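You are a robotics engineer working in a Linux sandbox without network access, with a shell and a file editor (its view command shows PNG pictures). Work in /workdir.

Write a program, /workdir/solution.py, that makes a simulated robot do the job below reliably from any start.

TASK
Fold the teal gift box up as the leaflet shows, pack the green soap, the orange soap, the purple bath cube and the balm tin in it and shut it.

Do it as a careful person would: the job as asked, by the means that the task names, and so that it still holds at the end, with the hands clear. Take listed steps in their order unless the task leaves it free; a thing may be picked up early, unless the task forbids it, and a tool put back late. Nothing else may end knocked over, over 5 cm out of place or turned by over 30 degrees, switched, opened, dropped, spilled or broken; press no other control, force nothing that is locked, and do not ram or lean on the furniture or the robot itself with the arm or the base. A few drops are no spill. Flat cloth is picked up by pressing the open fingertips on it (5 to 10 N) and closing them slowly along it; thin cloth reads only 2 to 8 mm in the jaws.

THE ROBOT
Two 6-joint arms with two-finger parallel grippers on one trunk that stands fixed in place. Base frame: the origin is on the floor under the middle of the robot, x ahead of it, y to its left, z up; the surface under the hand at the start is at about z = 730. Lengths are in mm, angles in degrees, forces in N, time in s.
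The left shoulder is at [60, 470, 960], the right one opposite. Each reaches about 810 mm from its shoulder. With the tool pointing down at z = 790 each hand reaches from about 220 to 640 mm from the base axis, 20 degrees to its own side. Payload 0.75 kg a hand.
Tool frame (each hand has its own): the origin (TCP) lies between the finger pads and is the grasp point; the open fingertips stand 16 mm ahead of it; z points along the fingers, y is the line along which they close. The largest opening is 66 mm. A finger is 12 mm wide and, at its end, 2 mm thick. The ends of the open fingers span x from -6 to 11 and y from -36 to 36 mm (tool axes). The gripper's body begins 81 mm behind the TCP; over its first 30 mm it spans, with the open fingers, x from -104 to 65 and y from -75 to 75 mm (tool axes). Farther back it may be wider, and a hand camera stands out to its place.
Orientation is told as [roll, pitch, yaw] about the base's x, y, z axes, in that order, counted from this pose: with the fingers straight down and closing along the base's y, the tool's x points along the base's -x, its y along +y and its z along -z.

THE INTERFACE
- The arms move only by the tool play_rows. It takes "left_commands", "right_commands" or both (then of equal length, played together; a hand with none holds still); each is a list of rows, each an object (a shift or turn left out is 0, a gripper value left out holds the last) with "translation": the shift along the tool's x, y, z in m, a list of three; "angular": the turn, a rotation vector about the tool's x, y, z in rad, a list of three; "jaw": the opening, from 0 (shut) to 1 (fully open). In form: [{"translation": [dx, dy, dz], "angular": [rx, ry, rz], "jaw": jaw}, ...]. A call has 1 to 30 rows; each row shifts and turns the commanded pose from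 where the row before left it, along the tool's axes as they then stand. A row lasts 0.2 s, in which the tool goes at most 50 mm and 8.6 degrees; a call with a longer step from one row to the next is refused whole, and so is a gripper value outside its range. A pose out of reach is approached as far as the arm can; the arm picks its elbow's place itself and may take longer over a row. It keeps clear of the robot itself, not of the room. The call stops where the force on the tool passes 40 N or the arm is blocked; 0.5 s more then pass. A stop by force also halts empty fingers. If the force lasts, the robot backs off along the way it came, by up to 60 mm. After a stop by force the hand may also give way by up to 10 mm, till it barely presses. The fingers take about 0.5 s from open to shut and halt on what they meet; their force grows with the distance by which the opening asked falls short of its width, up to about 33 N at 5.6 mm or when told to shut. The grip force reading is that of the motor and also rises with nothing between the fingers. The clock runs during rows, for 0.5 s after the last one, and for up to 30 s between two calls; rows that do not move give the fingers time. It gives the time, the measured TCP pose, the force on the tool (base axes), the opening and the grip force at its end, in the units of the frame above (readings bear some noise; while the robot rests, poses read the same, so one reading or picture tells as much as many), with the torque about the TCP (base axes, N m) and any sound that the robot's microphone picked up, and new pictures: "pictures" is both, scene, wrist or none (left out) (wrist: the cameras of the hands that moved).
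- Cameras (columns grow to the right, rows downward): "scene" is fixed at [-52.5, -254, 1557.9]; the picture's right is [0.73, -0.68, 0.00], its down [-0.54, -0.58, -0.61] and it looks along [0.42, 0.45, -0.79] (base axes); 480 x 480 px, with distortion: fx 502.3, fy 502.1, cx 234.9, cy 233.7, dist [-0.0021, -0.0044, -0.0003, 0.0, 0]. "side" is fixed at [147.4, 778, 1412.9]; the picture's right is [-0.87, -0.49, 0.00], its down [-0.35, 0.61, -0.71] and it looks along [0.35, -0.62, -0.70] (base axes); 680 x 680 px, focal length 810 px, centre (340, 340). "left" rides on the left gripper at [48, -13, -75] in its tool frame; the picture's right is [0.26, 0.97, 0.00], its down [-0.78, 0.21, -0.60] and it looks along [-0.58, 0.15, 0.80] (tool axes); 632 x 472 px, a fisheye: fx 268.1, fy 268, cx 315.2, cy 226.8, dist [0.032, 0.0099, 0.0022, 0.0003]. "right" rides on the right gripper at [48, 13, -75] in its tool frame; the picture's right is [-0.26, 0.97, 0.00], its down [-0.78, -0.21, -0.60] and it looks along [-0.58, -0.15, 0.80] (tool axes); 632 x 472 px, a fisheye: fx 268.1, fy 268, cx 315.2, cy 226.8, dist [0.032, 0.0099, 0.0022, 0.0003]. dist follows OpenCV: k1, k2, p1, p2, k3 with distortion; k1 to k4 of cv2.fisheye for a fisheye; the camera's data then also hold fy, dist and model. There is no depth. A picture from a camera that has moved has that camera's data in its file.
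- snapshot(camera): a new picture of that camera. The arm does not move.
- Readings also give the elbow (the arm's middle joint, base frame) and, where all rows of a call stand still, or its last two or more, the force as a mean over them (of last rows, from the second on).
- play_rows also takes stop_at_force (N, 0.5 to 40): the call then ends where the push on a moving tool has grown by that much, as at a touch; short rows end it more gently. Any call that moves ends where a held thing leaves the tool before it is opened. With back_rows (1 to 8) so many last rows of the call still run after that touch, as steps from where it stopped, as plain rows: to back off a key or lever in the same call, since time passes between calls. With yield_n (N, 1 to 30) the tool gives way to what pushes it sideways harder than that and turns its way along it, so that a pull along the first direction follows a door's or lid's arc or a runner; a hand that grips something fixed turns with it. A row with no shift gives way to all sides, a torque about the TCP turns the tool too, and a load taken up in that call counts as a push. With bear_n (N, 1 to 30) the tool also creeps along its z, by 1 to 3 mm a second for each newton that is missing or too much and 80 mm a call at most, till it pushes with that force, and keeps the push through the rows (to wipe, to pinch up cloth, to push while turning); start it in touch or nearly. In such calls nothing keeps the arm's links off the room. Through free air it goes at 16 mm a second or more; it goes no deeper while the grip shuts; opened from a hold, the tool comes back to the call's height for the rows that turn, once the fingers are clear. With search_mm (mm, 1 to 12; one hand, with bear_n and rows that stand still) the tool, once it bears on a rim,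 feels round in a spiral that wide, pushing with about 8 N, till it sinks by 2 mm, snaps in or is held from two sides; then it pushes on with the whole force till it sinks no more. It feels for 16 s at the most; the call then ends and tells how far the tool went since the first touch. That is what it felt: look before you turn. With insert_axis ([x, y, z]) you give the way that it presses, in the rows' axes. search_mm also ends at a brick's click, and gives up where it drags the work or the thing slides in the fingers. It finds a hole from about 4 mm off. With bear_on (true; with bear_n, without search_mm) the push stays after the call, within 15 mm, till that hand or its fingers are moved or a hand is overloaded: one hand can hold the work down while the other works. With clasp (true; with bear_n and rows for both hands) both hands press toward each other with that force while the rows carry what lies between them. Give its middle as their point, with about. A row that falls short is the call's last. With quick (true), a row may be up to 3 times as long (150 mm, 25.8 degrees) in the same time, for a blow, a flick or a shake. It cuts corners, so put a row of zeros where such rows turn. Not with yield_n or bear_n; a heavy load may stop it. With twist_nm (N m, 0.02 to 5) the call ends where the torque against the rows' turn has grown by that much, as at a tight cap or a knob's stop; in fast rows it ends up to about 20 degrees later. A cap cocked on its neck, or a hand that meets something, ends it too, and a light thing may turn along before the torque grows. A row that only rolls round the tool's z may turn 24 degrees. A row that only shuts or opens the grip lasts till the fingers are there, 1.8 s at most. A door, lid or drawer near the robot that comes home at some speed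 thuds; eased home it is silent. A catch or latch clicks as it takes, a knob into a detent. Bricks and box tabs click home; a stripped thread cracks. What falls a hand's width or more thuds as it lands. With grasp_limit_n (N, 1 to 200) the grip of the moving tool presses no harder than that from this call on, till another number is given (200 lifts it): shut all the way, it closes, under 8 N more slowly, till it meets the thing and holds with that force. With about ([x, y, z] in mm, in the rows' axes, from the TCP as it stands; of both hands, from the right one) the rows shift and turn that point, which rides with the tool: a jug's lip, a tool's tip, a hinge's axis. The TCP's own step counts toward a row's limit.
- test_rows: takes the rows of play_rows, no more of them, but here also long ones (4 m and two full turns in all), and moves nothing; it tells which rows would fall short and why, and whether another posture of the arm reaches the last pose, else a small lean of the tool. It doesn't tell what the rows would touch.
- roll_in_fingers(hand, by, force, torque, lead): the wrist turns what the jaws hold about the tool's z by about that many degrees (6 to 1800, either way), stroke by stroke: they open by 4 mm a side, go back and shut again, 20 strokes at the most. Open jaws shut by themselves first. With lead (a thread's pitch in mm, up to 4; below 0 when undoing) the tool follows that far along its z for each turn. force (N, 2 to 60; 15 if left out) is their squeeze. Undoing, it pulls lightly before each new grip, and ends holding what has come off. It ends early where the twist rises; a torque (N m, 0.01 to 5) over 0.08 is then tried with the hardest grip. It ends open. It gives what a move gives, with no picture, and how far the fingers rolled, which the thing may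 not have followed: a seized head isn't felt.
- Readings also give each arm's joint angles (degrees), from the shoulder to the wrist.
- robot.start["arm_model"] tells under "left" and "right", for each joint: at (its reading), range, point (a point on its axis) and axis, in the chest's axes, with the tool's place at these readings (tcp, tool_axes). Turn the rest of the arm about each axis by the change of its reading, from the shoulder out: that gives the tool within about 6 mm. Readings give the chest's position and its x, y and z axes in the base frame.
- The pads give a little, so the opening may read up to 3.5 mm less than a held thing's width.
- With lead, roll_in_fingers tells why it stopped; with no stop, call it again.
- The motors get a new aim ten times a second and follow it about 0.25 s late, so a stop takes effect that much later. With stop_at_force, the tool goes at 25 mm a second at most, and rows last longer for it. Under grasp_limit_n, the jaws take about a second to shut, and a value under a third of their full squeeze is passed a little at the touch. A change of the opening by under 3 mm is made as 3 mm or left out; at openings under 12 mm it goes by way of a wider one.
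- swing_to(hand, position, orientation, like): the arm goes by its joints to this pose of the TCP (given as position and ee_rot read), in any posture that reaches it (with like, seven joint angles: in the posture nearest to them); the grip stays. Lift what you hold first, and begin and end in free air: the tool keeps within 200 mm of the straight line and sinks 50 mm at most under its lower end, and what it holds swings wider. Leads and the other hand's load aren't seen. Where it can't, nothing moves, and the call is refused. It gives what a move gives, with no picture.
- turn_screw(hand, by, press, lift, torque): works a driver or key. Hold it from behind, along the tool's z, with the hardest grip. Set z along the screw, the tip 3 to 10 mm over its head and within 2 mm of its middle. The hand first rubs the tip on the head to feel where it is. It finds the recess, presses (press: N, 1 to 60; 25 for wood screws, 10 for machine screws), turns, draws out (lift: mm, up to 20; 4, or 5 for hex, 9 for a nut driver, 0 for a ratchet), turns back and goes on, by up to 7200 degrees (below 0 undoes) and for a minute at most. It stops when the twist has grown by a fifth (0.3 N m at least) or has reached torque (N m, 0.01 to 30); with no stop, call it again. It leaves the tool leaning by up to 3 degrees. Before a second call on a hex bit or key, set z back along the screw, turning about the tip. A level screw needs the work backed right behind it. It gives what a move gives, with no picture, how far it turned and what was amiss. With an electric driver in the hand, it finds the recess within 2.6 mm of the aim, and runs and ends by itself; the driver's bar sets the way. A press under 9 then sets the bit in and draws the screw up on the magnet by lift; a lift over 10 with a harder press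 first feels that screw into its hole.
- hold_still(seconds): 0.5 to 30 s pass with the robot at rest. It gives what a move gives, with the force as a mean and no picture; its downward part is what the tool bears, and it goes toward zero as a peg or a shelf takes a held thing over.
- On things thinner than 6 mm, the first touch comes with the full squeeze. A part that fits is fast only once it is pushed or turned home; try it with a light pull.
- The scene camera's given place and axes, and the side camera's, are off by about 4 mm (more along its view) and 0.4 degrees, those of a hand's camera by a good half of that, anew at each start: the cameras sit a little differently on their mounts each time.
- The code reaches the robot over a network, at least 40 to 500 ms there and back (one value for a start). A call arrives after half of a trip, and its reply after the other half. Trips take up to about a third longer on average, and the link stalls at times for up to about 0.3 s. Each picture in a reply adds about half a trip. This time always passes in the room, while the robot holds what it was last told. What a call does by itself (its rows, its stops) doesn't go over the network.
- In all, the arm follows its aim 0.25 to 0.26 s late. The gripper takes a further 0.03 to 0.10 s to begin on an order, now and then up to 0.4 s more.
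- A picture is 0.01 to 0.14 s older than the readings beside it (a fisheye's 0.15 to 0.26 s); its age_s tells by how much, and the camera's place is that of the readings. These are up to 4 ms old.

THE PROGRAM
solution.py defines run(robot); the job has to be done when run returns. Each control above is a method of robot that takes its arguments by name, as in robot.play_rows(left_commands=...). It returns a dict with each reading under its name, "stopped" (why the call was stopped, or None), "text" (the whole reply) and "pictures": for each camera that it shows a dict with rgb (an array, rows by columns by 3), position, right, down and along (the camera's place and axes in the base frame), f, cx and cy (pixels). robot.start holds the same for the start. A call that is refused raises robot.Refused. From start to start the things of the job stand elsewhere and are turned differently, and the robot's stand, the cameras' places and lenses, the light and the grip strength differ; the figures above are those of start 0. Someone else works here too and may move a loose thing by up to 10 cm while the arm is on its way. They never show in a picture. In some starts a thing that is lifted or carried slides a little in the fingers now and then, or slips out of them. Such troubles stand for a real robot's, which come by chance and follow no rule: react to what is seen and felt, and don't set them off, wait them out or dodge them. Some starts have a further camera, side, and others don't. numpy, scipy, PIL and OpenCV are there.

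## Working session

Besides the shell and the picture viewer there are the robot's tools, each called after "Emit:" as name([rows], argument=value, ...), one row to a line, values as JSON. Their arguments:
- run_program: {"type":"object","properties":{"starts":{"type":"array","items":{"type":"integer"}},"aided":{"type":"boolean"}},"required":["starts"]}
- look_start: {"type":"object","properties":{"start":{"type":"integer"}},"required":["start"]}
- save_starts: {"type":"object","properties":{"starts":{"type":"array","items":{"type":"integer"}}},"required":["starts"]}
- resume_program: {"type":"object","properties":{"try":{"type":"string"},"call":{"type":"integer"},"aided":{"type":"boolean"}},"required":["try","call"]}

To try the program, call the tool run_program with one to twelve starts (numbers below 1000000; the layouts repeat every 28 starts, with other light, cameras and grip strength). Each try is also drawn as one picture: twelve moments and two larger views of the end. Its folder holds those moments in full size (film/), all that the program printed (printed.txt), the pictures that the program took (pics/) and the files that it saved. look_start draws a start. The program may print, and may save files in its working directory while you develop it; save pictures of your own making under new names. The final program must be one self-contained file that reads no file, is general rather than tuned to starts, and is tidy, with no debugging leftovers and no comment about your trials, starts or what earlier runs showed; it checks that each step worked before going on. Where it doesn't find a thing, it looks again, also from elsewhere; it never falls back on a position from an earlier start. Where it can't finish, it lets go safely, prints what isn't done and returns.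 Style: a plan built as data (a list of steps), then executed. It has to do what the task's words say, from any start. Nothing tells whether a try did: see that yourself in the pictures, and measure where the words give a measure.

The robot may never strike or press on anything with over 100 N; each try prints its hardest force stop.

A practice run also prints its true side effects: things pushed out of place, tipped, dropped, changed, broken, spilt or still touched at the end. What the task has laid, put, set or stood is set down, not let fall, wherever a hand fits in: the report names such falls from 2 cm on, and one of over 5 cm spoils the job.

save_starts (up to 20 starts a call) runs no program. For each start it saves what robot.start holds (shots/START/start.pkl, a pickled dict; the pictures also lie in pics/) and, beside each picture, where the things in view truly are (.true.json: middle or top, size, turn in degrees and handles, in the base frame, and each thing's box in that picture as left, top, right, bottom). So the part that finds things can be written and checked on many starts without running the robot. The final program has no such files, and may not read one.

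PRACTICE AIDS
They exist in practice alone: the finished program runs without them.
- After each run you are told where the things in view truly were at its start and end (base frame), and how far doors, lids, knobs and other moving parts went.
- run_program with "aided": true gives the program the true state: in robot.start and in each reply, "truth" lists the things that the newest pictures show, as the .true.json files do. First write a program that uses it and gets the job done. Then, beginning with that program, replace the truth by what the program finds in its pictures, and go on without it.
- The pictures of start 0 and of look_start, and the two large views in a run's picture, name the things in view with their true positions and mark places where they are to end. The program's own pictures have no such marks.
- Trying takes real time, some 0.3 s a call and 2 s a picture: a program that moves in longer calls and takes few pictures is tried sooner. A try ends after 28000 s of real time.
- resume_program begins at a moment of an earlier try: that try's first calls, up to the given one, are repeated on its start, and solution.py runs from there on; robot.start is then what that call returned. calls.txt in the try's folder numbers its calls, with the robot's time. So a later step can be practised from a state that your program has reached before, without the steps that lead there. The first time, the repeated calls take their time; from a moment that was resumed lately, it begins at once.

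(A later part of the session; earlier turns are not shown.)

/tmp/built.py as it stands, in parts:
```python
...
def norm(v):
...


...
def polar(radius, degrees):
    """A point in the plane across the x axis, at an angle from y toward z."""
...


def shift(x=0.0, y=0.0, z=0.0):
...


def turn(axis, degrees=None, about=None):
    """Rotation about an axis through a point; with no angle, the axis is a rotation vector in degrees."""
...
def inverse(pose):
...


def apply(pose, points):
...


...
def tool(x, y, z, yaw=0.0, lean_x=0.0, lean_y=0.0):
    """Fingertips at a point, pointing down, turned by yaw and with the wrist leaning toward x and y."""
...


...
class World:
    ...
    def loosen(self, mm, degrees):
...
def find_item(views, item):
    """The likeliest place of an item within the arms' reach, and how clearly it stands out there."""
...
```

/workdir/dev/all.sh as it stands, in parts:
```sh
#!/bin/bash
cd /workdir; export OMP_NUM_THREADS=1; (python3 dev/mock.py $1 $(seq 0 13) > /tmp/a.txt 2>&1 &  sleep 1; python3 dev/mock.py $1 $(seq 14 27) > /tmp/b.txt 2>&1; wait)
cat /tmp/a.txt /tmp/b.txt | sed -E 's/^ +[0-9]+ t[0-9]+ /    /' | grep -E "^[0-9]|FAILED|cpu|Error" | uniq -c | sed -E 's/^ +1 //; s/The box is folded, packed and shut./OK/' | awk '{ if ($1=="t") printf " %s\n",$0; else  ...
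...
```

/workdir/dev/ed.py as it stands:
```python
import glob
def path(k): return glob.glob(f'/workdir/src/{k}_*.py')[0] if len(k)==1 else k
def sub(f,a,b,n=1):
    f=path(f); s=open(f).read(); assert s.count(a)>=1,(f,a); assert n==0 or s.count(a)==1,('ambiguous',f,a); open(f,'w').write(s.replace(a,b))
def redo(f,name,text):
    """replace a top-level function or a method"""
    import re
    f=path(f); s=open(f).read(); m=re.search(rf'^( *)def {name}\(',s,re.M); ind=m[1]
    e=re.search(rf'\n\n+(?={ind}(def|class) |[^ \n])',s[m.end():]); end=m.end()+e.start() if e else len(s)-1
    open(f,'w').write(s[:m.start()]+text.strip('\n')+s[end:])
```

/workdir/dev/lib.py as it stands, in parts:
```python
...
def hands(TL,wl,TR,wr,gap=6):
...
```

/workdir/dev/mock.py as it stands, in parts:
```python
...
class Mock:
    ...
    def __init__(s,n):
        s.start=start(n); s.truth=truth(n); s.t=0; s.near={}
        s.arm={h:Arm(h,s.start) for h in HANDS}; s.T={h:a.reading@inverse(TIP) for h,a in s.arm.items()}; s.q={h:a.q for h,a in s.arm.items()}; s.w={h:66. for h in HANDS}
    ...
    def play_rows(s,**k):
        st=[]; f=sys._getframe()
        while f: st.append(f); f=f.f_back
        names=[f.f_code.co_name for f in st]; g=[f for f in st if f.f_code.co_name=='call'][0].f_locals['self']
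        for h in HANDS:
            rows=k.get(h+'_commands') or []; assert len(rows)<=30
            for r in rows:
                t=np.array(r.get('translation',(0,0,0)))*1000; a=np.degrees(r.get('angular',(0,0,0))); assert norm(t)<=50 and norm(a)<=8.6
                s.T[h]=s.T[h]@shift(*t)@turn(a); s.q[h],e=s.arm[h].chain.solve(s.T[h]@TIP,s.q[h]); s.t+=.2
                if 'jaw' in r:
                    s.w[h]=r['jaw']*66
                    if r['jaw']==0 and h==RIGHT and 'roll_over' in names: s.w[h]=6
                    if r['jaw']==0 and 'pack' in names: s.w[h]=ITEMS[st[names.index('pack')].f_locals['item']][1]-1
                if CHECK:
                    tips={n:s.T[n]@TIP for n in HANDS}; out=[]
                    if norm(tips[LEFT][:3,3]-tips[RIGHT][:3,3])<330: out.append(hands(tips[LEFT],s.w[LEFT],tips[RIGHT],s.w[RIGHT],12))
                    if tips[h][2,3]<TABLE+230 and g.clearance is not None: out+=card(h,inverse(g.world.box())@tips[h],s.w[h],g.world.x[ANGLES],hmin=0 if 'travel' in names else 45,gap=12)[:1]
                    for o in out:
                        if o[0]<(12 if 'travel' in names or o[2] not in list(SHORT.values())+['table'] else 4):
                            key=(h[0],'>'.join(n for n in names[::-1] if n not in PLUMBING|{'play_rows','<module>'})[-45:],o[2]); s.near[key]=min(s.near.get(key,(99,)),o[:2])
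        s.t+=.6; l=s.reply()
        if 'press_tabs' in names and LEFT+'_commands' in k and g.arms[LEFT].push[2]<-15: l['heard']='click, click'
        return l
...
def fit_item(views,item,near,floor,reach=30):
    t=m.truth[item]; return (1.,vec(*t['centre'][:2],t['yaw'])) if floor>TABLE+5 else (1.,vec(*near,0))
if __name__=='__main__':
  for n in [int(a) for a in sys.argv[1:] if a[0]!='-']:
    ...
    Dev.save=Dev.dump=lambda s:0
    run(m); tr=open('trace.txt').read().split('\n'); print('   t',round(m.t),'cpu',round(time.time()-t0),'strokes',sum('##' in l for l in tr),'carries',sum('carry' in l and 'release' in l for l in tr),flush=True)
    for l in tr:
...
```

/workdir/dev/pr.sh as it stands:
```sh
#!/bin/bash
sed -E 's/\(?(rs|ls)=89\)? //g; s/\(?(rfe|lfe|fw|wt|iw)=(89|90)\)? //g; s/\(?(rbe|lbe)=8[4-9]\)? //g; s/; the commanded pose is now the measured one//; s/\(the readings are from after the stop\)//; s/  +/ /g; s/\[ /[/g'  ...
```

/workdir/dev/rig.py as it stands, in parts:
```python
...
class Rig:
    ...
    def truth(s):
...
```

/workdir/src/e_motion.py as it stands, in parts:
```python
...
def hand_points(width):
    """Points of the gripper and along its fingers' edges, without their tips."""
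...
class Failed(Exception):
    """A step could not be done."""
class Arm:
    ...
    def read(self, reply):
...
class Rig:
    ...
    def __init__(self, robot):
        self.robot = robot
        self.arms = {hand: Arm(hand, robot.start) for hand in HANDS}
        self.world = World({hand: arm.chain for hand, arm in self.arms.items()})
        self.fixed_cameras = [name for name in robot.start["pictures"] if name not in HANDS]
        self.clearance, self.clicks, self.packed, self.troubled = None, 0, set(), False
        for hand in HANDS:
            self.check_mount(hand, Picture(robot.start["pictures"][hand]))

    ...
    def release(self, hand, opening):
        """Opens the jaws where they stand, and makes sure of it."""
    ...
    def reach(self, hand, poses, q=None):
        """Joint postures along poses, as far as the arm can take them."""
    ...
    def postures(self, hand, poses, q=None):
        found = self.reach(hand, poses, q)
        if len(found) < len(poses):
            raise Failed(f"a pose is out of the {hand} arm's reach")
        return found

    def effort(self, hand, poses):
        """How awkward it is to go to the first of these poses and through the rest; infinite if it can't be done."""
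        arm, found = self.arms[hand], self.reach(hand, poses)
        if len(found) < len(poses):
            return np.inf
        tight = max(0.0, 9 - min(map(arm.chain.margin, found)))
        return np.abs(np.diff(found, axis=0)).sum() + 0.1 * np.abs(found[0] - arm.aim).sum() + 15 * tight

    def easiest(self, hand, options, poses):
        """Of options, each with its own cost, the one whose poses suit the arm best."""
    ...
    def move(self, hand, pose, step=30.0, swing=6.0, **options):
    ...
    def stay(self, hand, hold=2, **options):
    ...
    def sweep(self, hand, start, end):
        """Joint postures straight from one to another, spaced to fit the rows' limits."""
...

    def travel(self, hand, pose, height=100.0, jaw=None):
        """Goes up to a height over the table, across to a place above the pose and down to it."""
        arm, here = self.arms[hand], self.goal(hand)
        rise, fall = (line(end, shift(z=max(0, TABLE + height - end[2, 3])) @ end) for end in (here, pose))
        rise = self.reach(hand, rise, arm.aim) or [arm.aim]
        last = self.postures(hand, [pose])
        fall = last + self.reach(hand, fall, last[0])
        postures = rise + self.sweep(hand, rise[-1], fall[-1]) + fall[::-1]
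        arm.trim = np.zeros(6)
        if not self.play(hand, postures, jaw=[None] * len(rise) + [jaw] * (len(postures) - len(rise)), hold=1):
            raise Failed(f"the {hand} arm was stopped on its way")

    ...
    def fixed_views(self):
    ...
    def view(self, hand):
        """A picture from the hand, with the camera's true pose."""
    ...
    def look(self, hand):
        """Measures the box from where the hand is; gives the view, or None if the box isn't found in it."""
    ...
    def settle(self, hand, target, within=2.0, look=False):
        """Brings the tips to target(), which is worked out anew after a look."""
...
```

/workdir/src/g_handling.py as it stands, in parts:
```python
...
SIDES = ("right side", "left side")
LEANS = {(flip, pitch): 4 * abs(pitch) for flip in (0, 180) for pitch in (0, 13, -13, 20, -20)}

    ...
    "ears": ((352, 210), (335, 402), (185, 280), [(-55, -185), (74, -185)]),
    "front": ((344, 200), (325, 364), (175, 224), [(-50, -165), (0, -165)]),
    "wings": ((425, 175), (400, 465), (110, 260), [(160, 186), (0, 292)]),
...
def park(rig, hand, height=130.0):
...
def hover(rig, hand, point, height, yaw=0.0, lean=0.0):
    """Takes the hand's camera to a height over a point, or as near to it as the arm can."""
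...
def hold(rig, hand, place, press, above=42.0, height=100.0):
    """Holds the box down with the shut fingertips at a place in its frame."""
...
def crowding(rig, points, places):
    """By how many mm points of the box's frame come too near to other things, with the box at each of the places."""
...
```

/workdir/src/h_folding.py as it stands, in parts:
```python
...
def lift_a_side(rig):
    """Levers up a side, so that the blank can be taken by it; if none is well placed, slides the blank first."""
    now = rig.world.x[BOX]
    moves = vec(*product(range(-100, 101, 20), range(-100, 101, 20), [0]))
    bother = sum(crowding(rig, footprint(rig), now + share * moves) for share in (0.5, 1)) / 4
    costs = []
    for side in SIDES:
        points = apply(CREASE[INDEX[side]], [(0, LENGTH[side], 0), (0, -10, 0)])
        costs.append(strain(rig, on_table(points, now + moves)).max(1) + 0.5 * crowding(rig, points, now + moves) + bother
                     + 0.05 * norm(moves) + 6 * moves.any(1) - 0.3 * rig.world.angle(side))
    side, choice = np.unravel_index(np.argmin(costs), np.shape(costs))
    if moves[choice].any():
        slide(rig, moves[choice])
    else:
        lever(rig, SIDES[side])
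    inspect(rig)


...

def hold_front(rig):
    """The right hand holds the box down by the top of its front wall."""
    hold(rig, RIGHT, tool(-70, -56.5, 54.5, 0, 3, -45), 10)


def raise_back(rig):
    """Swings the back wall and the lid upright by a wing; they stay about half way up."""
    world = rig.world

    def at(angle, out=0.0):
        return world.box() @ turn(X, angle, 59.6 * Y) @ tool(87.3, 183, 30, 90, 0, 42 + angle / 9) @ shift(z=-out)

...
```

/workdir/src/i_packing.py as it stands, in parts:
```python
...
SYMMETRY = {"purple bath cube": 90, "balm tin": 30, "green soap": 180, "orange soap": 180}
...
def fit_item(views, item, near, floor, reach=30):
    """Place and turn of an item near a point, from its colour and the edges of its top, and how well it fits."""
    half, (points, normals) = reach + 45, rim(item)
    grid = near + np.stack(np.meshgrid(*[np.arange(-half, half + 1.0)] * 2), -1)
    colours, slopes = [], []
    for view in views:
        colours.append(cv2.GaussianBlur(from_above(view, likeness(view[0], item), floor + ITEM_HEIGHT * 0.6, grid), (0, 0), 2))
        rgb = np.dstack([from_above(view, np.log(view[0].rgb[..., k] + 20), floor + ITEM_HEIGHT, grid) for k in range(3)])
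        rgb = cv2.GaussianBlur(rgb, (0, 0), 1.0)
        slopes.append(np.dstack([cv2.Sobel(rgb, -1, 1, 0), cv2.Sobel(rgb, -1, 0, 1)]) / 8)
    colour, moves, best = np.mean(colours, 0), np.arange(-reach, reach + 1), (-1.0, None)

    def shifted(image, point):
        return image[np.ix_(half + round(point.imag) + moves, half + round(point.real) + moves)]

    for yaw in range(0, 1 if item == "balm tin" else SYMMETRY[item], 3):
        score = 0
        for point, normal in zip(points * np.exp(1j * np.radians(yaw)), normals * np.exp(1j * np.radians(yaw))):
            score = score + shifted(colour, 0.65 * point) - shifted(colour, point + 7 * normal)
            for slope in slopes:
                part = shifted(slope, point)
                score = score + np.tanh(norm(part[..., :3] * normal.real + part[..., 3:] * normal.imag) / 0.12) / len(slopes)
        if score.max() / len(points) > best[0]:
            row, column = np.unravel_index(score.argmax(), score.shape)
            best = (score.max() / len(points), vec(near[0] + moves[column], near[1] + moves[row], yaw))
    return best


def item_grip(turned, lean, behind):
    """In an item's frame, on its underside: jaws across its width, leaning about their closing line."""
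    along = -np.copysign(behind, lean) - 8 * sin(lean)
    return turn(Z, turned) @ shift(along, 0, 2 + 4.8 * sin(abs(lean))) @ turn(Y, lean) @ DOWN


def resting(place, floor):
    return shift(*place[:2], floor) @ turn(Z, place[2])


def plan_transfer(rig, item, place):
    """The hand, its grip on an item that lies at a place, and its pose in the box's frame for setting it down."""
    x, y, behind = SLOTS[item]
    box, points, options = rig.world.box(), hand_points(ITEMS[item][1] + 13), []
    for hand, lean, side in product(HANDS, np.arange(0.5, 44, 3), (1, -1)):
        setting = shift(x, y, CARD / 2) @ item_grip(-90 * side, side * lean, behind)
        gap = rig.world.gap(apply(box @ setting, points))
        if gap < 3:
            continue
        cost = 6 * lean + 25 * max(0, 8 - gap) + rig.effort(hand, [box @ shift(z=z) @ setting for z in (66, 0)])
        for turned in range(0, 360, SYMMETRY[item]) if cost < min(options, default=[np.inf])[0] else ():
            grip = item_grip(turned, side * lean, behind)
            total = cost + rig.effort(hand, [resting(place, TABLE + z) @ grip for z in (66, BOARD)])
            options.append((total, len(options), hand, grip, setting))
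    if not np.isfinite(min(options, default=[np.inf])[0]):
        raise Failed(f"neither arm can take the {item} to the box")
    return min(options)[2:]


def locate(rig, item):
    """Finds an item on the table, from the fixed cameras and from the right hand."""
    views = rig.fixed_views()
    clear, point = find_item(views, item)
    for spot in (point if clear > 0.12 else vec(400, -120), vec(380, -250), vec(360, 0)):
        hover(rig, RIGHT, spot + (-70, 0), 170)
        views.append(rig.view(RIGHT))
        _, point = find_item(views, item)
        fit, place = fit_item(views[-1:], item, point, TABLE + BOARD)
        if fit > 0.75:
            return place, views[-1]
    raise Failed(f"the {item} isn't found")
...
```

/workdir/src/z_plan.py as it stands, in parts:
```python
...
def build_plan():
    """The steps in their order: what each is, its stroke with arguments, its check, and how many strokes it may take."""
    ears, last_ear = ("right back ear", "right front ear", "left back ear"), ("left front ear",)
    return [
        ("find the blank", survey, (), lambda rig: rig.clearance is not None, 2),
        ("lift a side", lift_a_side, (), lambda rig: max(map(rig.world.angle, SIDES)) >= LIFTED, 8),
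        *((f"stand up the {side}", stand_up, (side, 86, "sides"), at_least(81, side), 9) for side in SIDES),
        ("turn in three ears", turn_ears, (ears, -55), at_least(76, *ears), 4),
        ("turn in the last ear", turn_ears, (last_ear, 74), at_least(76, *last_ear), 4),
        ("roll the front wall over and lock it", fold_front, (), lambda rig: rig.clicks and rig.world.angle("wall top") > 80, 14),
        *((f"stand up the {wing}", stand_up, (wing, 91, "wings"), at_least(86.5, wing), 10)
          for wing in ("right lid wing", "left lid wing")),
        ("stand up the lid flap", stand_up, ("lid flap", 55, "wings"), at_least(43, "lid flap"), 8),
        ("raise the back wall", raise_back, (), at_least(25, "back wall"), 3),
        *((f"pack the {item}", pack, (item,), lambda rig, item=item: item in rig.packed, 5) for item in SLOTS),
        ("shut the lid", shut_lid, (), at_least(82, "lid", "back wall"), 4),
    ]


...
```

```bash
cd /workdir; python3 - <<'E'
import sys; sys.path.insert(0,'dev')
from ed import *
s=open('src/i_packing.py').read()
s='''# Where each item goes in the box, in the order of packing. One that the hand which takes it can't bring there
# is set down in the last slot, which both hands reach, and is moved on from there.
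SLOTS = {"balm tin": (31, 32), "purple bath cube": (-31, 32), "orange soap": (31, -19), "green soap": (-31, -19)}
HANDOVER = SLOTS["green soap"]
'''+s[s.index('\n\n\ndef rim')+1:]
s=s.replace('''range(0, 1 if item == "balm tin" else SYMMETRY[item], 3)''','''range(0, 1 if item == "balm tin" else 180, 3)''')
s=s[:s.index('def item_grip')]+'''def item_grip(turned, lean, behind):
    """In an item's frame, on its underside: jaws that lean about their closing line, away from where they grip."""
    along = -np.copysign(behind, lean) - 8 * sin(lean)
    return turn(Z, turned) @ shift(along, 0, 2 + 4.8 * sin(abs(lean))) @ turn(Y, lean) @ DOWN


def resting(place, floor):
    return shift(*place[:2], TABLE + floor) @ turn(Z, place[2])


def in_box(rig, place):
    return (np.abs(apply(inverse(rig.world.box()), (*place[:2], 0))[:2]) < (88, 56)).all()


def awkwardness(rig, hand, pose, opening):
    """The cost of coming down to a pose from above; infinite where the hand would meet the box or the table's things."""
    points = apply(pose, hand_points(opening))
    gap = rig.world.gap(points)
    if gap < 2.5 or points[:len(BULK), 2].min() < TABLE + 34:
        return np.inf
    return 25 * max(0, 8 - gap) + rig.effort(hand, [shift(z=66) @ pose, pose])


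def plan_transfer(rig, item, place):
    """The hand, its grip on an item at a place, the width that it holds, and the slot and the grip there."""
    length, width = ITEMS[item]
    boxed, best = in_box(rig, place), (np.inf,)
    slots = {SLOTS[item]: 0} if boxed else {HANDOVER: 220, SLOTS[item]: 0}
    for slot, lean, hand, side in product(slots, np.arange(0.5, 38, 3), HANDS, (1, -1)):
        for turned in range(0, 360, 30 if item == "balm tin" else 90):
            held, behind = (length, 0) if turned % 180 else (width, (length - width) / 2)
            cost = slots[slot] + 6 * lean + 10 * (held - width)
            if cost < best[0]:
                grip = item_grip(turned, side * lean, behind)
                cost += awkwardness(rig, hand, resting(place, CARD if boxed else BOARD) @ grip, held + 14)
            if cost < best[0]:
                setting = item_grip(-90 * side, side * lean, behind)
                cost += awkwardness(rig, hand, rig.world.box() @ shift(*slot, CARD / 2) @ setting, held + 11)
            if cost < best[0]:
                best = (cost, hand, grip, held, slot, setting)
    if len(best) == 1:
        raise Failed(f"neither arm can take the {item} to the box")
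    return best[1:]


def locate(rig, item):
    """Finds an item, from the fixed cameras and from the right hand."""
    views = rig.fixed_views()
    clear, point = find_item(views, item)
    for spot in (point if clear > 0.12 else vec(400, -120), vec(380, -250), vec(360, 40)):
        hover(rig, RIGHT, spot + (-70, 0), 170)
        views.append(rig.view(RIGHT))
        _, point = find_item(views, item)
        fit, place = fit_item(views[-1:], item, point, TABLE + (CARD if in_box(rig, point) else BOARD))
        if fit > 0.75:
            return place
    raise Failed(f"the {item} isn't found")


def take(rig, hand, item, place, grip, held):
    """Looks at an item from close by, feels for what it lies on and grips it."""
    floor = CARD if in_box(rig, place) else BOARD
    rig.travel(hand, resting(place, 66) @ grip, 100 if hand == RIGHT else 220, jaw=OPEN)
    fit, found = fit_item([rig.view(hand)], item, place[:2], TABLE + floor, 14)
    if fit < 0.75:
        raise Failed(f"the {item} isn't where it was")
    period = {"balm tin": 1, "purple bath cube": 90}.get(item, 180)
    found[2] = place[2] + (found[2] - place[2] + period / 2) % period - period / 2
    rig.move(hand, resting(found, 50) @ grip, jaw=held + 14, grasp_limit_n=200)
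    rig.settle(hand, lambda: resting(found, floor + 22) @ grip, 1.5)
    rig.move(hand, resting(found, 0 if floor == BOARD else floor) @ grip, step=4, hold=2)
    felt = (rig.tip(hand) - resting(found, -2) @ grip)[2, 3]
    if felt > 15:
        raise Failed(f"a finger has landed on the {item}")
    if floor == BOARD and felt > 5:
        rig.move(hand, resting(found, BOARD) @ grip, hold=1)
    rig.stay(hand, jaw=0, hold=5, grasp_limit_n=10)
    if abs(rig.arms[hand].width + 1 - held) > 4.5:
        raise Failed(f"the {item} isn't in the jaws")


def pack(rig, item):
    """Takes an item, sets it down in the box and looks where it lies there."""
    world, place = rig.world, rig.handed_over
    rig.handed_over = None
    if place is None:
        park(rig, LEFT, 220)
        place = locate(rig, item)
    hand, grip, held, slot, setting = plan_transfer(rig, item, place)
    park(rig, *((RIGHT,) if hand == LEFT else (LEFT, 220)))
    take(rig, hand, item, place, grip, held)

    def at(height):
        return world.box() @ shift(*slot, CARD / 2 + height) @ setting

    rig.travel(hand, at(66), 72)
    if rig.arms[hand].width < held - 8:
        raise Failed(f"the {item} has slipped out")
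    rig.settle(hand, lambda: at(24))
    rig.move(hand, at(-1), step=4, hold=2)
    rig.release(hand, held + 11)
    rig.move(hand, at(66), step=15)
    rig.release(hand, OPEN)
    world.loosen(3, 1)
    fit, found = fit_item([rig.look(hand) or rig.view(hand)], item, at(0)[:2, 3], TABLE + CARD, 22)
    if fit > 0.6 and norm(apply(world.box(), (*SLOTS[item], 0))[:2] - found[:2]) < 16:
        rig.packed.add(item)
    elif fit > 0.6:
        rig.handed_over = found
'''
open('src/i_packing.py','w').write(s)
sub('e','self.clearance, self.clicks, self.packed, self.troubled = None, 0, set(), False','self.clearance, self.clicks, self.troubled = None, 0, False\n        self.packed, self.handed_over = set(), None')
sub('z','item in rig.packed, 5)','item in rig.packed, 7)')
sub('dev/mock.py',"""                    if r['jaw']==0 and 'pack' in names: s.w[h]=ITEMS[st[names.index('pack')].f_locals['item']][1]-1
""","""                    if r['jaw']==0 and 'pack' in names: s.w[h]=st[names.index('pack')].f_locals['held']-1
                    if 'pack' in names and 'release' in names and r['jaw']<1:
                        v=st[names.index('pack')].f_locals; P=g.world.box()@shift(*v['slot'],0)@v['setting']@inverse(v['grip']); s.truth[v['item']]=dict(centre=P[:3,3],yaw=np.degrees(np.arctan2(P[1,0],P[0,0])))
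                        s.packs.append(f"{h[0]}{np.degrees(np.arccos(-v['grip'][2,2])):.0f}"+('x' if v['held']>40 else '')+('>' if v['slot']!=SLOTS[v['item']] else ''))
""")
sub('dev/mock.py',"s.near={}","s.near={}; s.packs=[]")
sub('dev/mock.py'," if floor>TABLE+5 else (1.,vec(*near,0))","")
sub('dev/mock.py',"for l in tr),flush","for l in tr),*m.packs,'@',g_end(tr),flush")
sub('dev/mock.py',"if __name__","def g_end(tr): return tr[-2].split('@')[-1]\nif __name__")
E
bash dev/all.sh -c; grep '##' /tmp/mock/27/trace.txt | sed -n 2p;  grep -B1 '##' /tmp/mock/3/trace.txt | grep -B1 -A3 roll | cut -c1-170 | tail -14
```

```text
Still running in the background as job /tmp/bash_jobs.1000/b5a77db23a89 (pid 6806).
```

```bash
cat /tmp/bash_jobs.1000/b5a77db23a89/std*
```

```text
0 OK    t 949 cpu 38 strokes 26 carries 4 l30 l16 l0 r18 @ 341 115 0
1 OK    t 941 cpu 37 strokes 26 carries 5 l30 l0 r21 r18 @ 341 115 0
2 OK    t 948 cpu 38 strokes 27 carries 4 r13> l0 l7 r21 r18 @ 341 115 0
3 roll the front wall over and lock it: a pose is out of the right arm's reach
    t 1010 cpu 40 strokes 28 carries 5 r13> l0 l16 r21 r18 @ 341 115 0
    FAILED Failed("a pose is out of the right arm's reach") ['fold_front:1537', 'roll_over:1464', 'follow:783', 'postures:763']
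4 OK    t 932 cpu 38 strokes 27 carries 4 r13> l0 r30 r21 r18 @ 341 115 0
5 OK    t 941 cpu 39 strokes 27 carries 4 r13> l0 r30 r21 r18 @ 341 115 0
6 OK    t 948 cpu 40 strokes 27 carries 4 r13> l0 r30 r21 r13 @ 341 115 0
7 OK    t 936 cpu 40 strokes 27 carries 4 r13> l0 r30 r21 r18 @ 341 115 0
8 OK    t 933 cpu 44 strokes 27 carries 4 r13> l0 r30 r21 r18 @ 341 115 0
9 OK    t 940 cpu 46 strokes 27 carries 4 r13> l0 r30 r21 r18 @ 341 115 0
10 OK    t 946 cpu 50 strokes 27 carries 4 r13> l0 r30 r21 r18 @ 341 115 0
11 OK    t 928 cpu 45 strokes 27 carries 4 r13> l0 r30 r21 r18 @ 341 115 0
12 OK    t 935 cpu 42 strokes 27 carries 4 r13> l0 r30 r21 r13 @ 341 115 0
13 pack the orange soap: a pose is out of the left arm's reach
    t 1003 cpu 51 strokes 30 carries 5 l0 r30 @ 341 125 0
      7     FAILED Failed("a pose is out of the left arm's reach") ['pack:1760', 'take:1740', 'move:787', 'follow:783', 'postures:763']
14 pack the balm tin: a pose is out of the left arm's reach
    t 922 cpu 90 strokes 28 carries 4 @ 341 115 0
      7     FAILED Failed("a pose is out of the left arm's reach") ['pack:1760', 'take:1740', 'move:787', 'follow:783', 'postures:763']
15 OK    t 938 cpu 38 strokes 27 carries 4 r13> l0 l18 r21 r18 @ 341 115 0
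16 OK    t 962 cpu 38 strokes 27 carries 5 r13> l0 l9 r24 r18 @ 341 120 0
17 OK    t 915 cpu 37 strokes 26 carries 4 l30 r30 r21 r18 @ 341 115 0
18 OK    t 943 cpu 36 strokes 27 carries 4 l13 r30 r13> l0 r18 @ 341 115 0
19 OK    t 954 cpu 37 strokes 27 carries 5 l9 r30 l7x r21 @ 341 125 0
20 OK    t 924 cpu 39 strokes 26 carries 4 l30 r30 l18 r18 @ 341 115 0
21 OK    t 934 cpu 44 strokes 27 carries 4 r13> l0 r30 r21 r13 @ 341 115 0
22 OK    t 965 cpu 46 strokes 28 carries 4 r13> l0 l7 r21 r16x @ 341 115 0
23 OK    t 949 cpu 50 strokes 28 carries 4 r13> l0 r30 r21 r13 @ 341 115 0
24 OK    t 961 cpu 44 strokes 27 carries 5 r13> l0 l16 r21 r18 @ 341 115 0
25 OK    t 983 cpu 42 strokes 26 carries 6 l30 l0 l16x l13 @ 341 165 0
26 OK    t 945 cpu 38 strokes 28 carries 4 r13> l0 r30 r21 r18 @ 341 115 0
27 lift a side: the work is out of the left arm's reach
    t 46 cpu 3 strokes 10 carries 0 @ 488 64 -24
      8     FAILED Failed("the work is out of the left arm's reach") ['lift_a_side:1292', 'lever:1219', 'easiest:778']
('l','fold_front>lever','rfe') 0 27
('l','fold_front>lever>release','rfe') 0 27
('l','let_go','rbe') 1 1
('l','let_go>withdraw','rbe') 1 1
('l','pack>take>travel','rail') 11 1
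('l','pack>travel','fw') 0 8
('l','pack>travel','iw') 0 8
('l','pack>travel','wt') 1 1
('l','raise_back','flap') 0 27
('l','shut_lid','block') 0 25
('l','shut_lid','flap') 0 25
('l','shut_lid','lid') 0 25
('l','stand_up>bend','b') 1 12
('l','stand_up>bend','rlw') 1 27
('l','stand_up>bend','rs') 3 15
('l','stand_up>bend','table') -6 27
('r','fold_front>press_tabs','iw') 2 27
('r','fold_front>roll_over','iw') 0 27
('r','pack>travel','fw') 0 19
('r','pack>travel','iw') 0 16
('r','pack>travel','lfe') 0 1
('r','pack>travel','wt') 0 5
10 t23 ## lift a side |  @488 64 -24
164 t318    look l fold_front>inspect:988 1.00  rs=85 ls=85 rfe=86 lfe=86 rbe=86 lbe=86 iw=20 @362 220 -0 moved[0. 0. 0.]
164 t318 ## roll the front wall over and lock it | rs=85 ls=85 rfe=86 lfe=86 rbe=86 lbe=86 iw=20 @362 220 -0
--
183 t356    look l fold_front>inspect:988 1.00  rs=85 ls=85 rfe=86 lfe=86 rbe=86 lbe=86 fw=18 wt=3 iw=22 @362 220 -0 moved[0. 0. 0.]
183 t356 ## roll the front wall over and lock it | rs=85 ls=85 rfe=86 lfe=86 rbe=86 lbe=86 fw=18 wt=3 iw=22 @362 220 -0
--
195 t381    look l fold_front>inspect:988 1.00  rs=85 ls=85 rfe=86 lfe=86 rbe=86 lbe=86 fw=18 wt=3 iw=72 @362 220 -0 moved[0. 0. 0.]
195 t381 ## roll the front wall over and lock it | rs=85 ls=85 rfe=86 lfe=86 rbe=86 lbe=86 fw=18 wt=3 iw=72 @362 220 -0
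--
219 t428    look l inspect:988 1.00  rs=85 ls=85 rfe=86 lfe=86 rbe=86 lbe=86 fw=60 wt=15 iw=85 @362 220 -0 moved[0. 0. 0.]
219 t428 ## roll the front wall over and lock it | rs=85 ls=85 rfe=86 lfe=86 rbe=86 lbe=86 fw=60 wt=15 iw=85 @362 220 -0
--
268 t513    look l fold_front>inspect:988 1.00  rs=89 ls=89 rfe=89 lfe=89 rbe=86 lbe=86 fw=90 wt=90 iw=90 @343 150 -0 moved[0. 0. 0.]
268 t513 ## stand up the right lid wing | rs=89 ls=89 rfe=89 lfe=89 rbe=86 lbe=86 fw=90 wt=90 iw=90 @343 150 -0
```

```bash
cd /workdir; grep -n "inner wall" runs/0[12]*/solution.py | cut -c1-200 | tail -8; grep near /tmp/a.txt | head -12; cat > /tmp/a.py <<'E'
exec(open('/workdir/dev/why.py').read())
m=Mock(19); g=Dev(m); g.world.x[:3]=341,115,0; B=g.world.box()
x,span=58,45
def astride(lid, roll, opening):
    point = vec(x, 59.6, 53.9) + polar(LENGTH["lid"] - span, 90 + lid) + polar(CARD / 2, lid)
    return B @ shift(*point) @ turn(X, lid + roll - 90) @ shift(y=-opening / 2) @ DOWN
LP=[(astride(50,-4,66),66),(astride(50,36,44),44),(astride(71,36,44),44),(astride(71,-4,56),56),(B @ turn(X, 89, 59.6 * Y) @ tool(87.3, 183, 30, 90, 0, 52),0)]
for yaw in(90,120,135,150,180,205,215,230,250,270):
  for lean in(3,10):
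    P=lambda way:B@shift(*way)@tool(-70,-56.5,54.5,yaw,lean,-46)
    mg=[]
    for bx in((330,100,-5),(360,100,5),(330,170,5),(360,170,-5)):
        g.world.x[:3]=bx; f=g.reach(RIGHT,[g.world.box()@shift(*w)@tool(-70,-56.5,54.5,yaw,lean,-46) for w in((0,0,42),(0,0,0),(0,-11,-10),(0,-48,24))]); mg.append(round(min(map(g.arms[RIGHT].chain.margin,f))) if len(f)==4 else None)
    print(yaw,lean,[hands(T,w,P((0,0,0)),0)[0] for T,w in LP],'low',round(apply(P((0,-11,-10)),BULK)[:,2].min()-TABLE),mg)
E
python3 /tmp/a.py
```

```text
runs/020_start19/solution.py:12:            if w.angle('inner wall')+w.angle('wall top')<19: lever(g,'inner wall',50,back=8.5)
runs/025_start19/solution.py:15:            if w.angle('inner wall')+w.angle('wall top')<19: lever(g,'inner wall',50,back=8.5)
    near ('l', 'stand_up>bend', 'table') (-6, 'rail')
    near ('l', 'stand_up>bend', 'rs') (3, 'rail')
    near ('l', 'fold_front>lever', 'rfe') (0, 'f1_50')
    near ('l', 'fold_front>lever>release', 'rfe') (0, 'f1_50')
    near ('r', 'fold_front>roll_over', 'iw') (0, 'f1_36')
    near ('r', 'fold_front>press_tabs', 'iw') (2, 'f1_50')
    near ('l', 'stand_up>bend', 'rlw') (1, 'rail')
    near ('l', 'raise_back', 'flap') (0, 'f1_50')
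    near ('l', 'pack>travel', 'fw') (1, 'f1_0')
    near ('l', 'pack>travel', 'iw') (0, 'f-1_0')
    near ('l', 'shut_lid', 'flap') (0, 'f-1_50')
    near ('l', 'shut_lid', 'lid') (0, 'f1_36')
90 3 [68, 36, 16, 49, 48] low 55 [None, 21, 17, 9]
90 10 [61, 20, 2, 40, 29] low 52 [None, 28, 23, 18]
120 3 [73, 42, 4, 51, 40] low 52 [None, 21, 17, 9]
120 10 [62, 33, -6, 43, 35] low 51 [None, 28, 23, 18]
135 3 [71, 44, 6, 52, 47] low 54 [None, 17, 17, 9]
135 10 [62, 36, -2, 43, 38] low 51 [None, 25, 23, 17]
150 3 [70, 44, 3, 50, 47] low 52 [None, 2, 15, 9]
150 10 [59, 38, -2, 40, 42] low 52 [3, 10, 21, 17]
180 3 [91, 46, 31, 55, 52] low 52 [None, 4, None, None]
180 10 [78, 39, 16, 47, 41] low 48 [None, None, None, None]
205 3 [83, 67, 21, 65, 73] low 48 [None, 21, None, None]
205 10 [76, 61, 20, 57, 67] low 47 [None, 24, None, None]
215 3 [83, 64, 16, 64, 66] low 48 [None, 21, None, None]
215 10 [74, 58, 13, 57, 65] low 46 [None, 28, None, None]
230 3 [78, 61, 15, 59, 61] low 45 [None, 21, None, None]
230 10 [72, 56, 9, 51, 57] low 47 [None, 28, 23, 17]
250 3 [79, 58, 12, 62, 56] low 32 [None, 21, 17, 9]
250 10 [69, 51, 3, 53, 54] low 34 [None, 28, 23, 17]
270 3 [74, 54, 17, 54, 58] low 31 [None, 21, 17, 9]
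270 10 [67, 50, 3, 46, 51] low 28 [None, 28, 23, 17]
```

```bash
cd /workdir; tail -n +4 runs/025*/solution.py | cut -c1-200; bash dev/pr.sh 025 | grep -A5 -i "squeezed" | head -12; grep "lever:" /tmp/mock/0/trace.txt | sed -n 16,22p | cut -c1-140; python3 - <<'E'
import sys; sys.path.insert(0,'dev')
from ed import *
redo('h','hold_front','''
def hold_front(rig):
    """The right hand holds the box down by the top of its front wall, with its camera turned out of the left hand's way."""
    def place(yaw, lean):
        return tool(-70, -56.5, 54.5, yaw, lean, -46)

    options = {(yaw, lean): cost + 10 * lean for yaw, cost in ((167, 0), (205, 0), (90, 60), (230, 60)) for lean in (3, 10, 17)}
    choice = rig.easiest(RIGHT, options, lambda option: [
        rig.world.box() @ shift(*way) @ place(*option) for way in ((0, 0, 42), (0, 0, 0), (0, -11, -10), (0, -48, 24))])
    hold(rig, RIGHT, place(*choice), 10)
''')
sub('h','[(0, LENGTH[side], 0), (0, -10, 0)])','[(0, LENGTH[side], 0), (0, -150, 0)])')
sub('h','0.5 * crowding(rig, points, now + moves)','0.5 * crowding(rig, points[:1], now + moves)')
sub('g','"front": ((344, 200), (325, 364), (175, 224)','"front": ((342, 198), (325, 358), (175, 218)')
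sub('e','''    def effort(self, hand, poses):
''','''    def effort(self, hand, poses, spare=0.0):
''')
sub('e','''        if len(found) < len(poses):
            return np.inf
''','''        if len(found) < len(poses) or min(map(arm.chain.margin, found)) < spare:
            return np.inf
''')
sub('i','rig.effort(hand, [shift(z=66) @ pose, pose])','rig.effort(hand, [shift(z=66) @ pose, shift(z=-8) @ pose], 3.5)')
sub('e','''        postures = rise + self.sweep(hand, rise[-1], fall[-1]) + fall[::-1]
''','''        level = min(self.world.tip(hand, q)[2, 3] for q in (rise[-1], fall[-1]))
        postures = rise + [self.lifted(hand, q, level) for q in self.sweep(hand, rise[-1], fall[-1])] + fall[::-1]
''')
sub('e','''    def travel(self''','''    def lifted(self, hand, q, level):
        """The posture q, with the fingertips raised to a level if they are below it."""
        pose = self.world.tip(hand, q)
        return (self.reach(hand, [shift(z=level - pose[2, 3]) @ pose], q) or [q])[0] if pose[2, 3] < level else q

    def travel(self''')
E
python3 dev/mock.py -c 0 & sleep 1; python3 dev/mock.py -c 27; wait
```

```text
    g=Dev(robot,state('019','c')); w=g.world
    try:
        let_go(g,R); park(g)
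        bend(g,'right side'); bend(g,'left side'); g.travel(L,w.box()@tool(0,100,130,90),jaw=OPEN); slide(g,(388,240)); g.travel(L,w.box()@tool(0,100,130,90),jaw=OPEN)
        hold(g,R,tool(-55,-160,.75,0,-12,-30)); g.save('c')
        for p in('right back ear','right front ear','left back ear'): ear(g,p,152,wait=5)
        g.travel(L,w.box()@tool(0,100,130,90),jaw=OPEN); let_go(g,R,40); hold(g,R,tool(74,-162,.75,0,-5,-33),height=TABLE+40)
        ear(g,'left front ear',152,wait=5)
        g.travel(L,w.box()@tool(0,60,150,-90),jaw=OPEN); refresh(g,L,[])
        let_go(g,R); park(g); g.save('d')
        for i in range(3):
            if w.angle('inner wall')+w.angle('wall top')<19: lever(g,'inner wall',50,back=8.5)
        slide(g,(330,215)); hold(g,L,tool(0,25,.75,90,0,26),press=22,above=75); g.save('e')
        lift_front(g,to=52); let_go(g,L,130); park(g); g.save('f'); curl(g)
        hold(g,L,tool(0,25,.75,90,0,26),press=22,above=75); g.save('g')
        roll_front(g)
    finally: g.dump()
315 t518 squeezed: [2.2 22.6 -0. ] [1.9 0.2 -179.9] err[2.1 -1.9 0.1] F[-1. 1. 19.] w62.5 g12.9 | rs=83 ls=84 rfe=87 lfe=87 (llw=1) box 392 236 731 y-4 t0
317 t522 rolled 50: [2.2 6.2 16.4] [-46.4 -0.4 179.7] err[1.7 -8.3 -8.3] F[-2. -2. 19.] w39.6 g0.0 | rs=83 ls=84 rfe=86 lfe=87 iw=3 (llw=1) box 392 233 731 y-4 t0
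321 t524 released: [-1. 16.3 60.5] [-33.3 -0.3 -179.9] err[-1.5 0.8 2.4] F[-7. 6. -6.] w65.9 g0.1 | rs=83 ls=84 rfe=86 lfe=87 wt=1 iw=3 (llw=1) box 392 233 731 y-4 t0
330 t541 squeezed: [0.9 22. 0.7] [0.6 0.2 -179.7] err[0.9 -2.5 0.3] F[-3. 2. 32.] w62.2 g10.5 | rs=83 ls=84 rfe=86 lfe=87 wt=1 iw=3 (llw=1) box 392 233 731 y-4 t0
332 t545 rolled 50: [0.5 11. 23.4] [-47.9 -0.7 -179.8] err[0.6 -2.7 -1.2] F[-3. 5. 24.] w54.8 g5.7 | rs=83 ls=84 rfe=86 lfe=87 wt=9 iw=50 (llw=1) box 392 232 731 y-4 t0
336 t547 released: [-0.8 13.6 60.4] [-33.4 -0.3 -179.7] err[-0.7 -1.1 -1. ] F[-7. 7. -6.] w65.9 g0.1 | rs=83 ls=84 rfe=86 lfe=87 wt=2 iw=21 (llw=1) box 391 234 731 y-3 t0
slide (330, 215) [351.2 212.6 -4.3] rs=83 ls=84 rfe=86 lfe=87 wt=2 iw=21 (llw=1) box 350 216 731 y-4 t0
slide (330, 215) [334.8 212.7 -4.9] rs=83 ls=84 rfe=86 lfe=87 wt=2 iw=21 (llw=1) box 334 216 731 y-5 t0
355 t577 hold: [0. 26.5 3.7] [-0.5 25.8 89.1] err[0. 1.5 2.9] F[-8. 7. 35.] w0.0 g20.6 | rs=83 ls=84 rfe=86 lfe=87 wt=2 (iw=21) (llw=1) box 334 216 731 y-5 t0
161 t316 L fold_front>lever:1243 13 [   0 -130   22][-47   9  -9] e[0 0 0] F[0 0 0] w46.36355151926329
162 t317 L fold_front>lever:1256 3 [   0 -136   25][-38  10  -8] e[0 1 0] F[0 0 0] w66.0
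164 t320 L fold_front>lever:1258 3 [   0 -135   86][-24  12  -5] e[0 0 0] F[0 0 0] w66.0
249 t480 L stand_up>lever:1226 1 [108 187  24][ -2  20 -91] e[0 0 0] F[0 0 0] w61.7
252 t483 L stand_up>lever:1235 4 [108 187   0][ -2  20 -91] e[0 0 0] F[0 0 0] w61.7
253 t484 L stand_up>lever:1237 1 [108 187   0][ -2  20 -91] e[0 0 0] F[0 0 0] w53.2
254 t487 L stand_up>lever:1243 13 [ 96 187  20][ 48  14 -75] e[0 0 0] F[0 0 0] w41.3173724720514
0 The box is folded, packed and shut.
   t 955 cpu 36 strokes 26 carries 4 l30 l16 l0 r18 @ 341 115 0
    near ('l', 'stand_up>bend', 'table') (-6, 'rail')
    near ('l', 'stand_up>bend', 'rs') (3, 'rail')
    near ('l', 'fold_front>lever', 'rfe') (0, 'f1_50')
    near ('l', 'fold_front>lever>release', 'rfe') (0, 'f1_50')
    near ('r', 'fold_front>roll_over', 'iw') (0, 'f1_36')
    near ('r', 'fold_front>press_tabs', 'iw') (2, 'f1_50')
    near ('l', 'stand_up>bend', 'rlw') (1, 'rail')
    near ('l', 'raise_back', 'flap') (0, 'f1_50')
    near ('l', 'shut_lid', 'flap') (0, 'f-1_50')
    near ('l', 'shut_lid', 'lid') (0, 'f1_36')
27 The box is folded, packed and shut.
   t 987 cpu 39 strokes 29 carries 4 r13> l0 r30 r18> l0 r18 @ 341 115 0
    near ('l', 'stand_up>bend', 'b') (1, 'rail')
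    near ('l', 'fold_front>lever', 'rfe') (0, 'f1_50')
    near ('l', 'fold_front>lever>release', 'rfe') (0, 'f1_50')
    near ('r', 'fold_front>roll_over', 'iw') (0, 'f1_36')
    near ('r', 'fold_front>press_tabs', 'iw') (2, 'f1_50')
    near ('l', 'stand_up>bend', 'table') (-6, 'rail')
    near ('l', 'stand_up>bend', 'rlw') (1, 'rail')
    near ('l', 'raise_back', 'flap') (0, 'f1_50')
    near ('l', 'shut_lid', 'flap') (0, 'f-1_50')
    near ('l', 'shut_lid', 'lid') (0, 'f1_36')
```

```bash
cd /workdir; sed -i 's/LEANS = {(flip, pitch): 4 \* abs(pitch)/LEANS = {(flip, pitch): 14 * abs(pitch)/' src/g_handling.py; python3 dev/mock.py 0; grep "lever:12[34]" /tmp/mock/0/trace.txt | grep " 13 " | cut -c1-100; python3 dev/build.py limit=1500
```

```text
0 The box is folded, packed and shut.
   t 955 cpu 27 strokes 26 carries 4 l30 l16 l0 r18 @ 341 115 0
18 t33 L lift_a_side>lever:1249 13 [104   0  22][-46   0  90] e[0 0 0] F[0 0 0] w46.73812436073888
59 t114 L stand_up>lever:1249 13 [-104    0   22][-46   0 -90] e[0 0 0] F[0 0 0] w46.73812436073888
161 t315 L fold_front>lever:1249 13 [   0 -130   22][-46   0   0] e[0 0 0] F[0 0 0] w46.363551519263
249 t479 L stand_up>lever:1232 1 [108 187  24][ -2  13 -90] e[0 0 0] F[0 0 0] w61.7
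252 t482 L stand_up>lever:1241 4 [108 187   0][ -2  13 -90] e[0 0 0] F[0 0 0] w61.7
253 t483 L stand_up>lever:1243 1 [108 187   0][ -2  13 -90] e[0 0 0] F[0 0 0] w53.2
254 t486 L stand_up>lever:1249 13 [ 96 187  20][ 47   9 -81] e[0 0 0] F[0 0 0] w41.3173724720514
276 t530 L stand_up>lever:1232 1 [ 77 187  73][  3  13 -89] e[0 0 0] F[0 0 0] w40.33528292796933
279 t535 L stand_up>lever:1241 4 [ 77 187   2][  3  13 -89] e[0 0 0] F[0 0 0] w40.33528292796933
295 t567 L stand_up>lever:1249 13 [-96 186  20][46  0 90] e[0 0 0] F[0 0 0] w41.3173724720514
336 t646 L stand_up>lever:1249 13 [  0 234  20][46  0  0] e[0 0 0] F[0 0 0] w40.91216218814351
```

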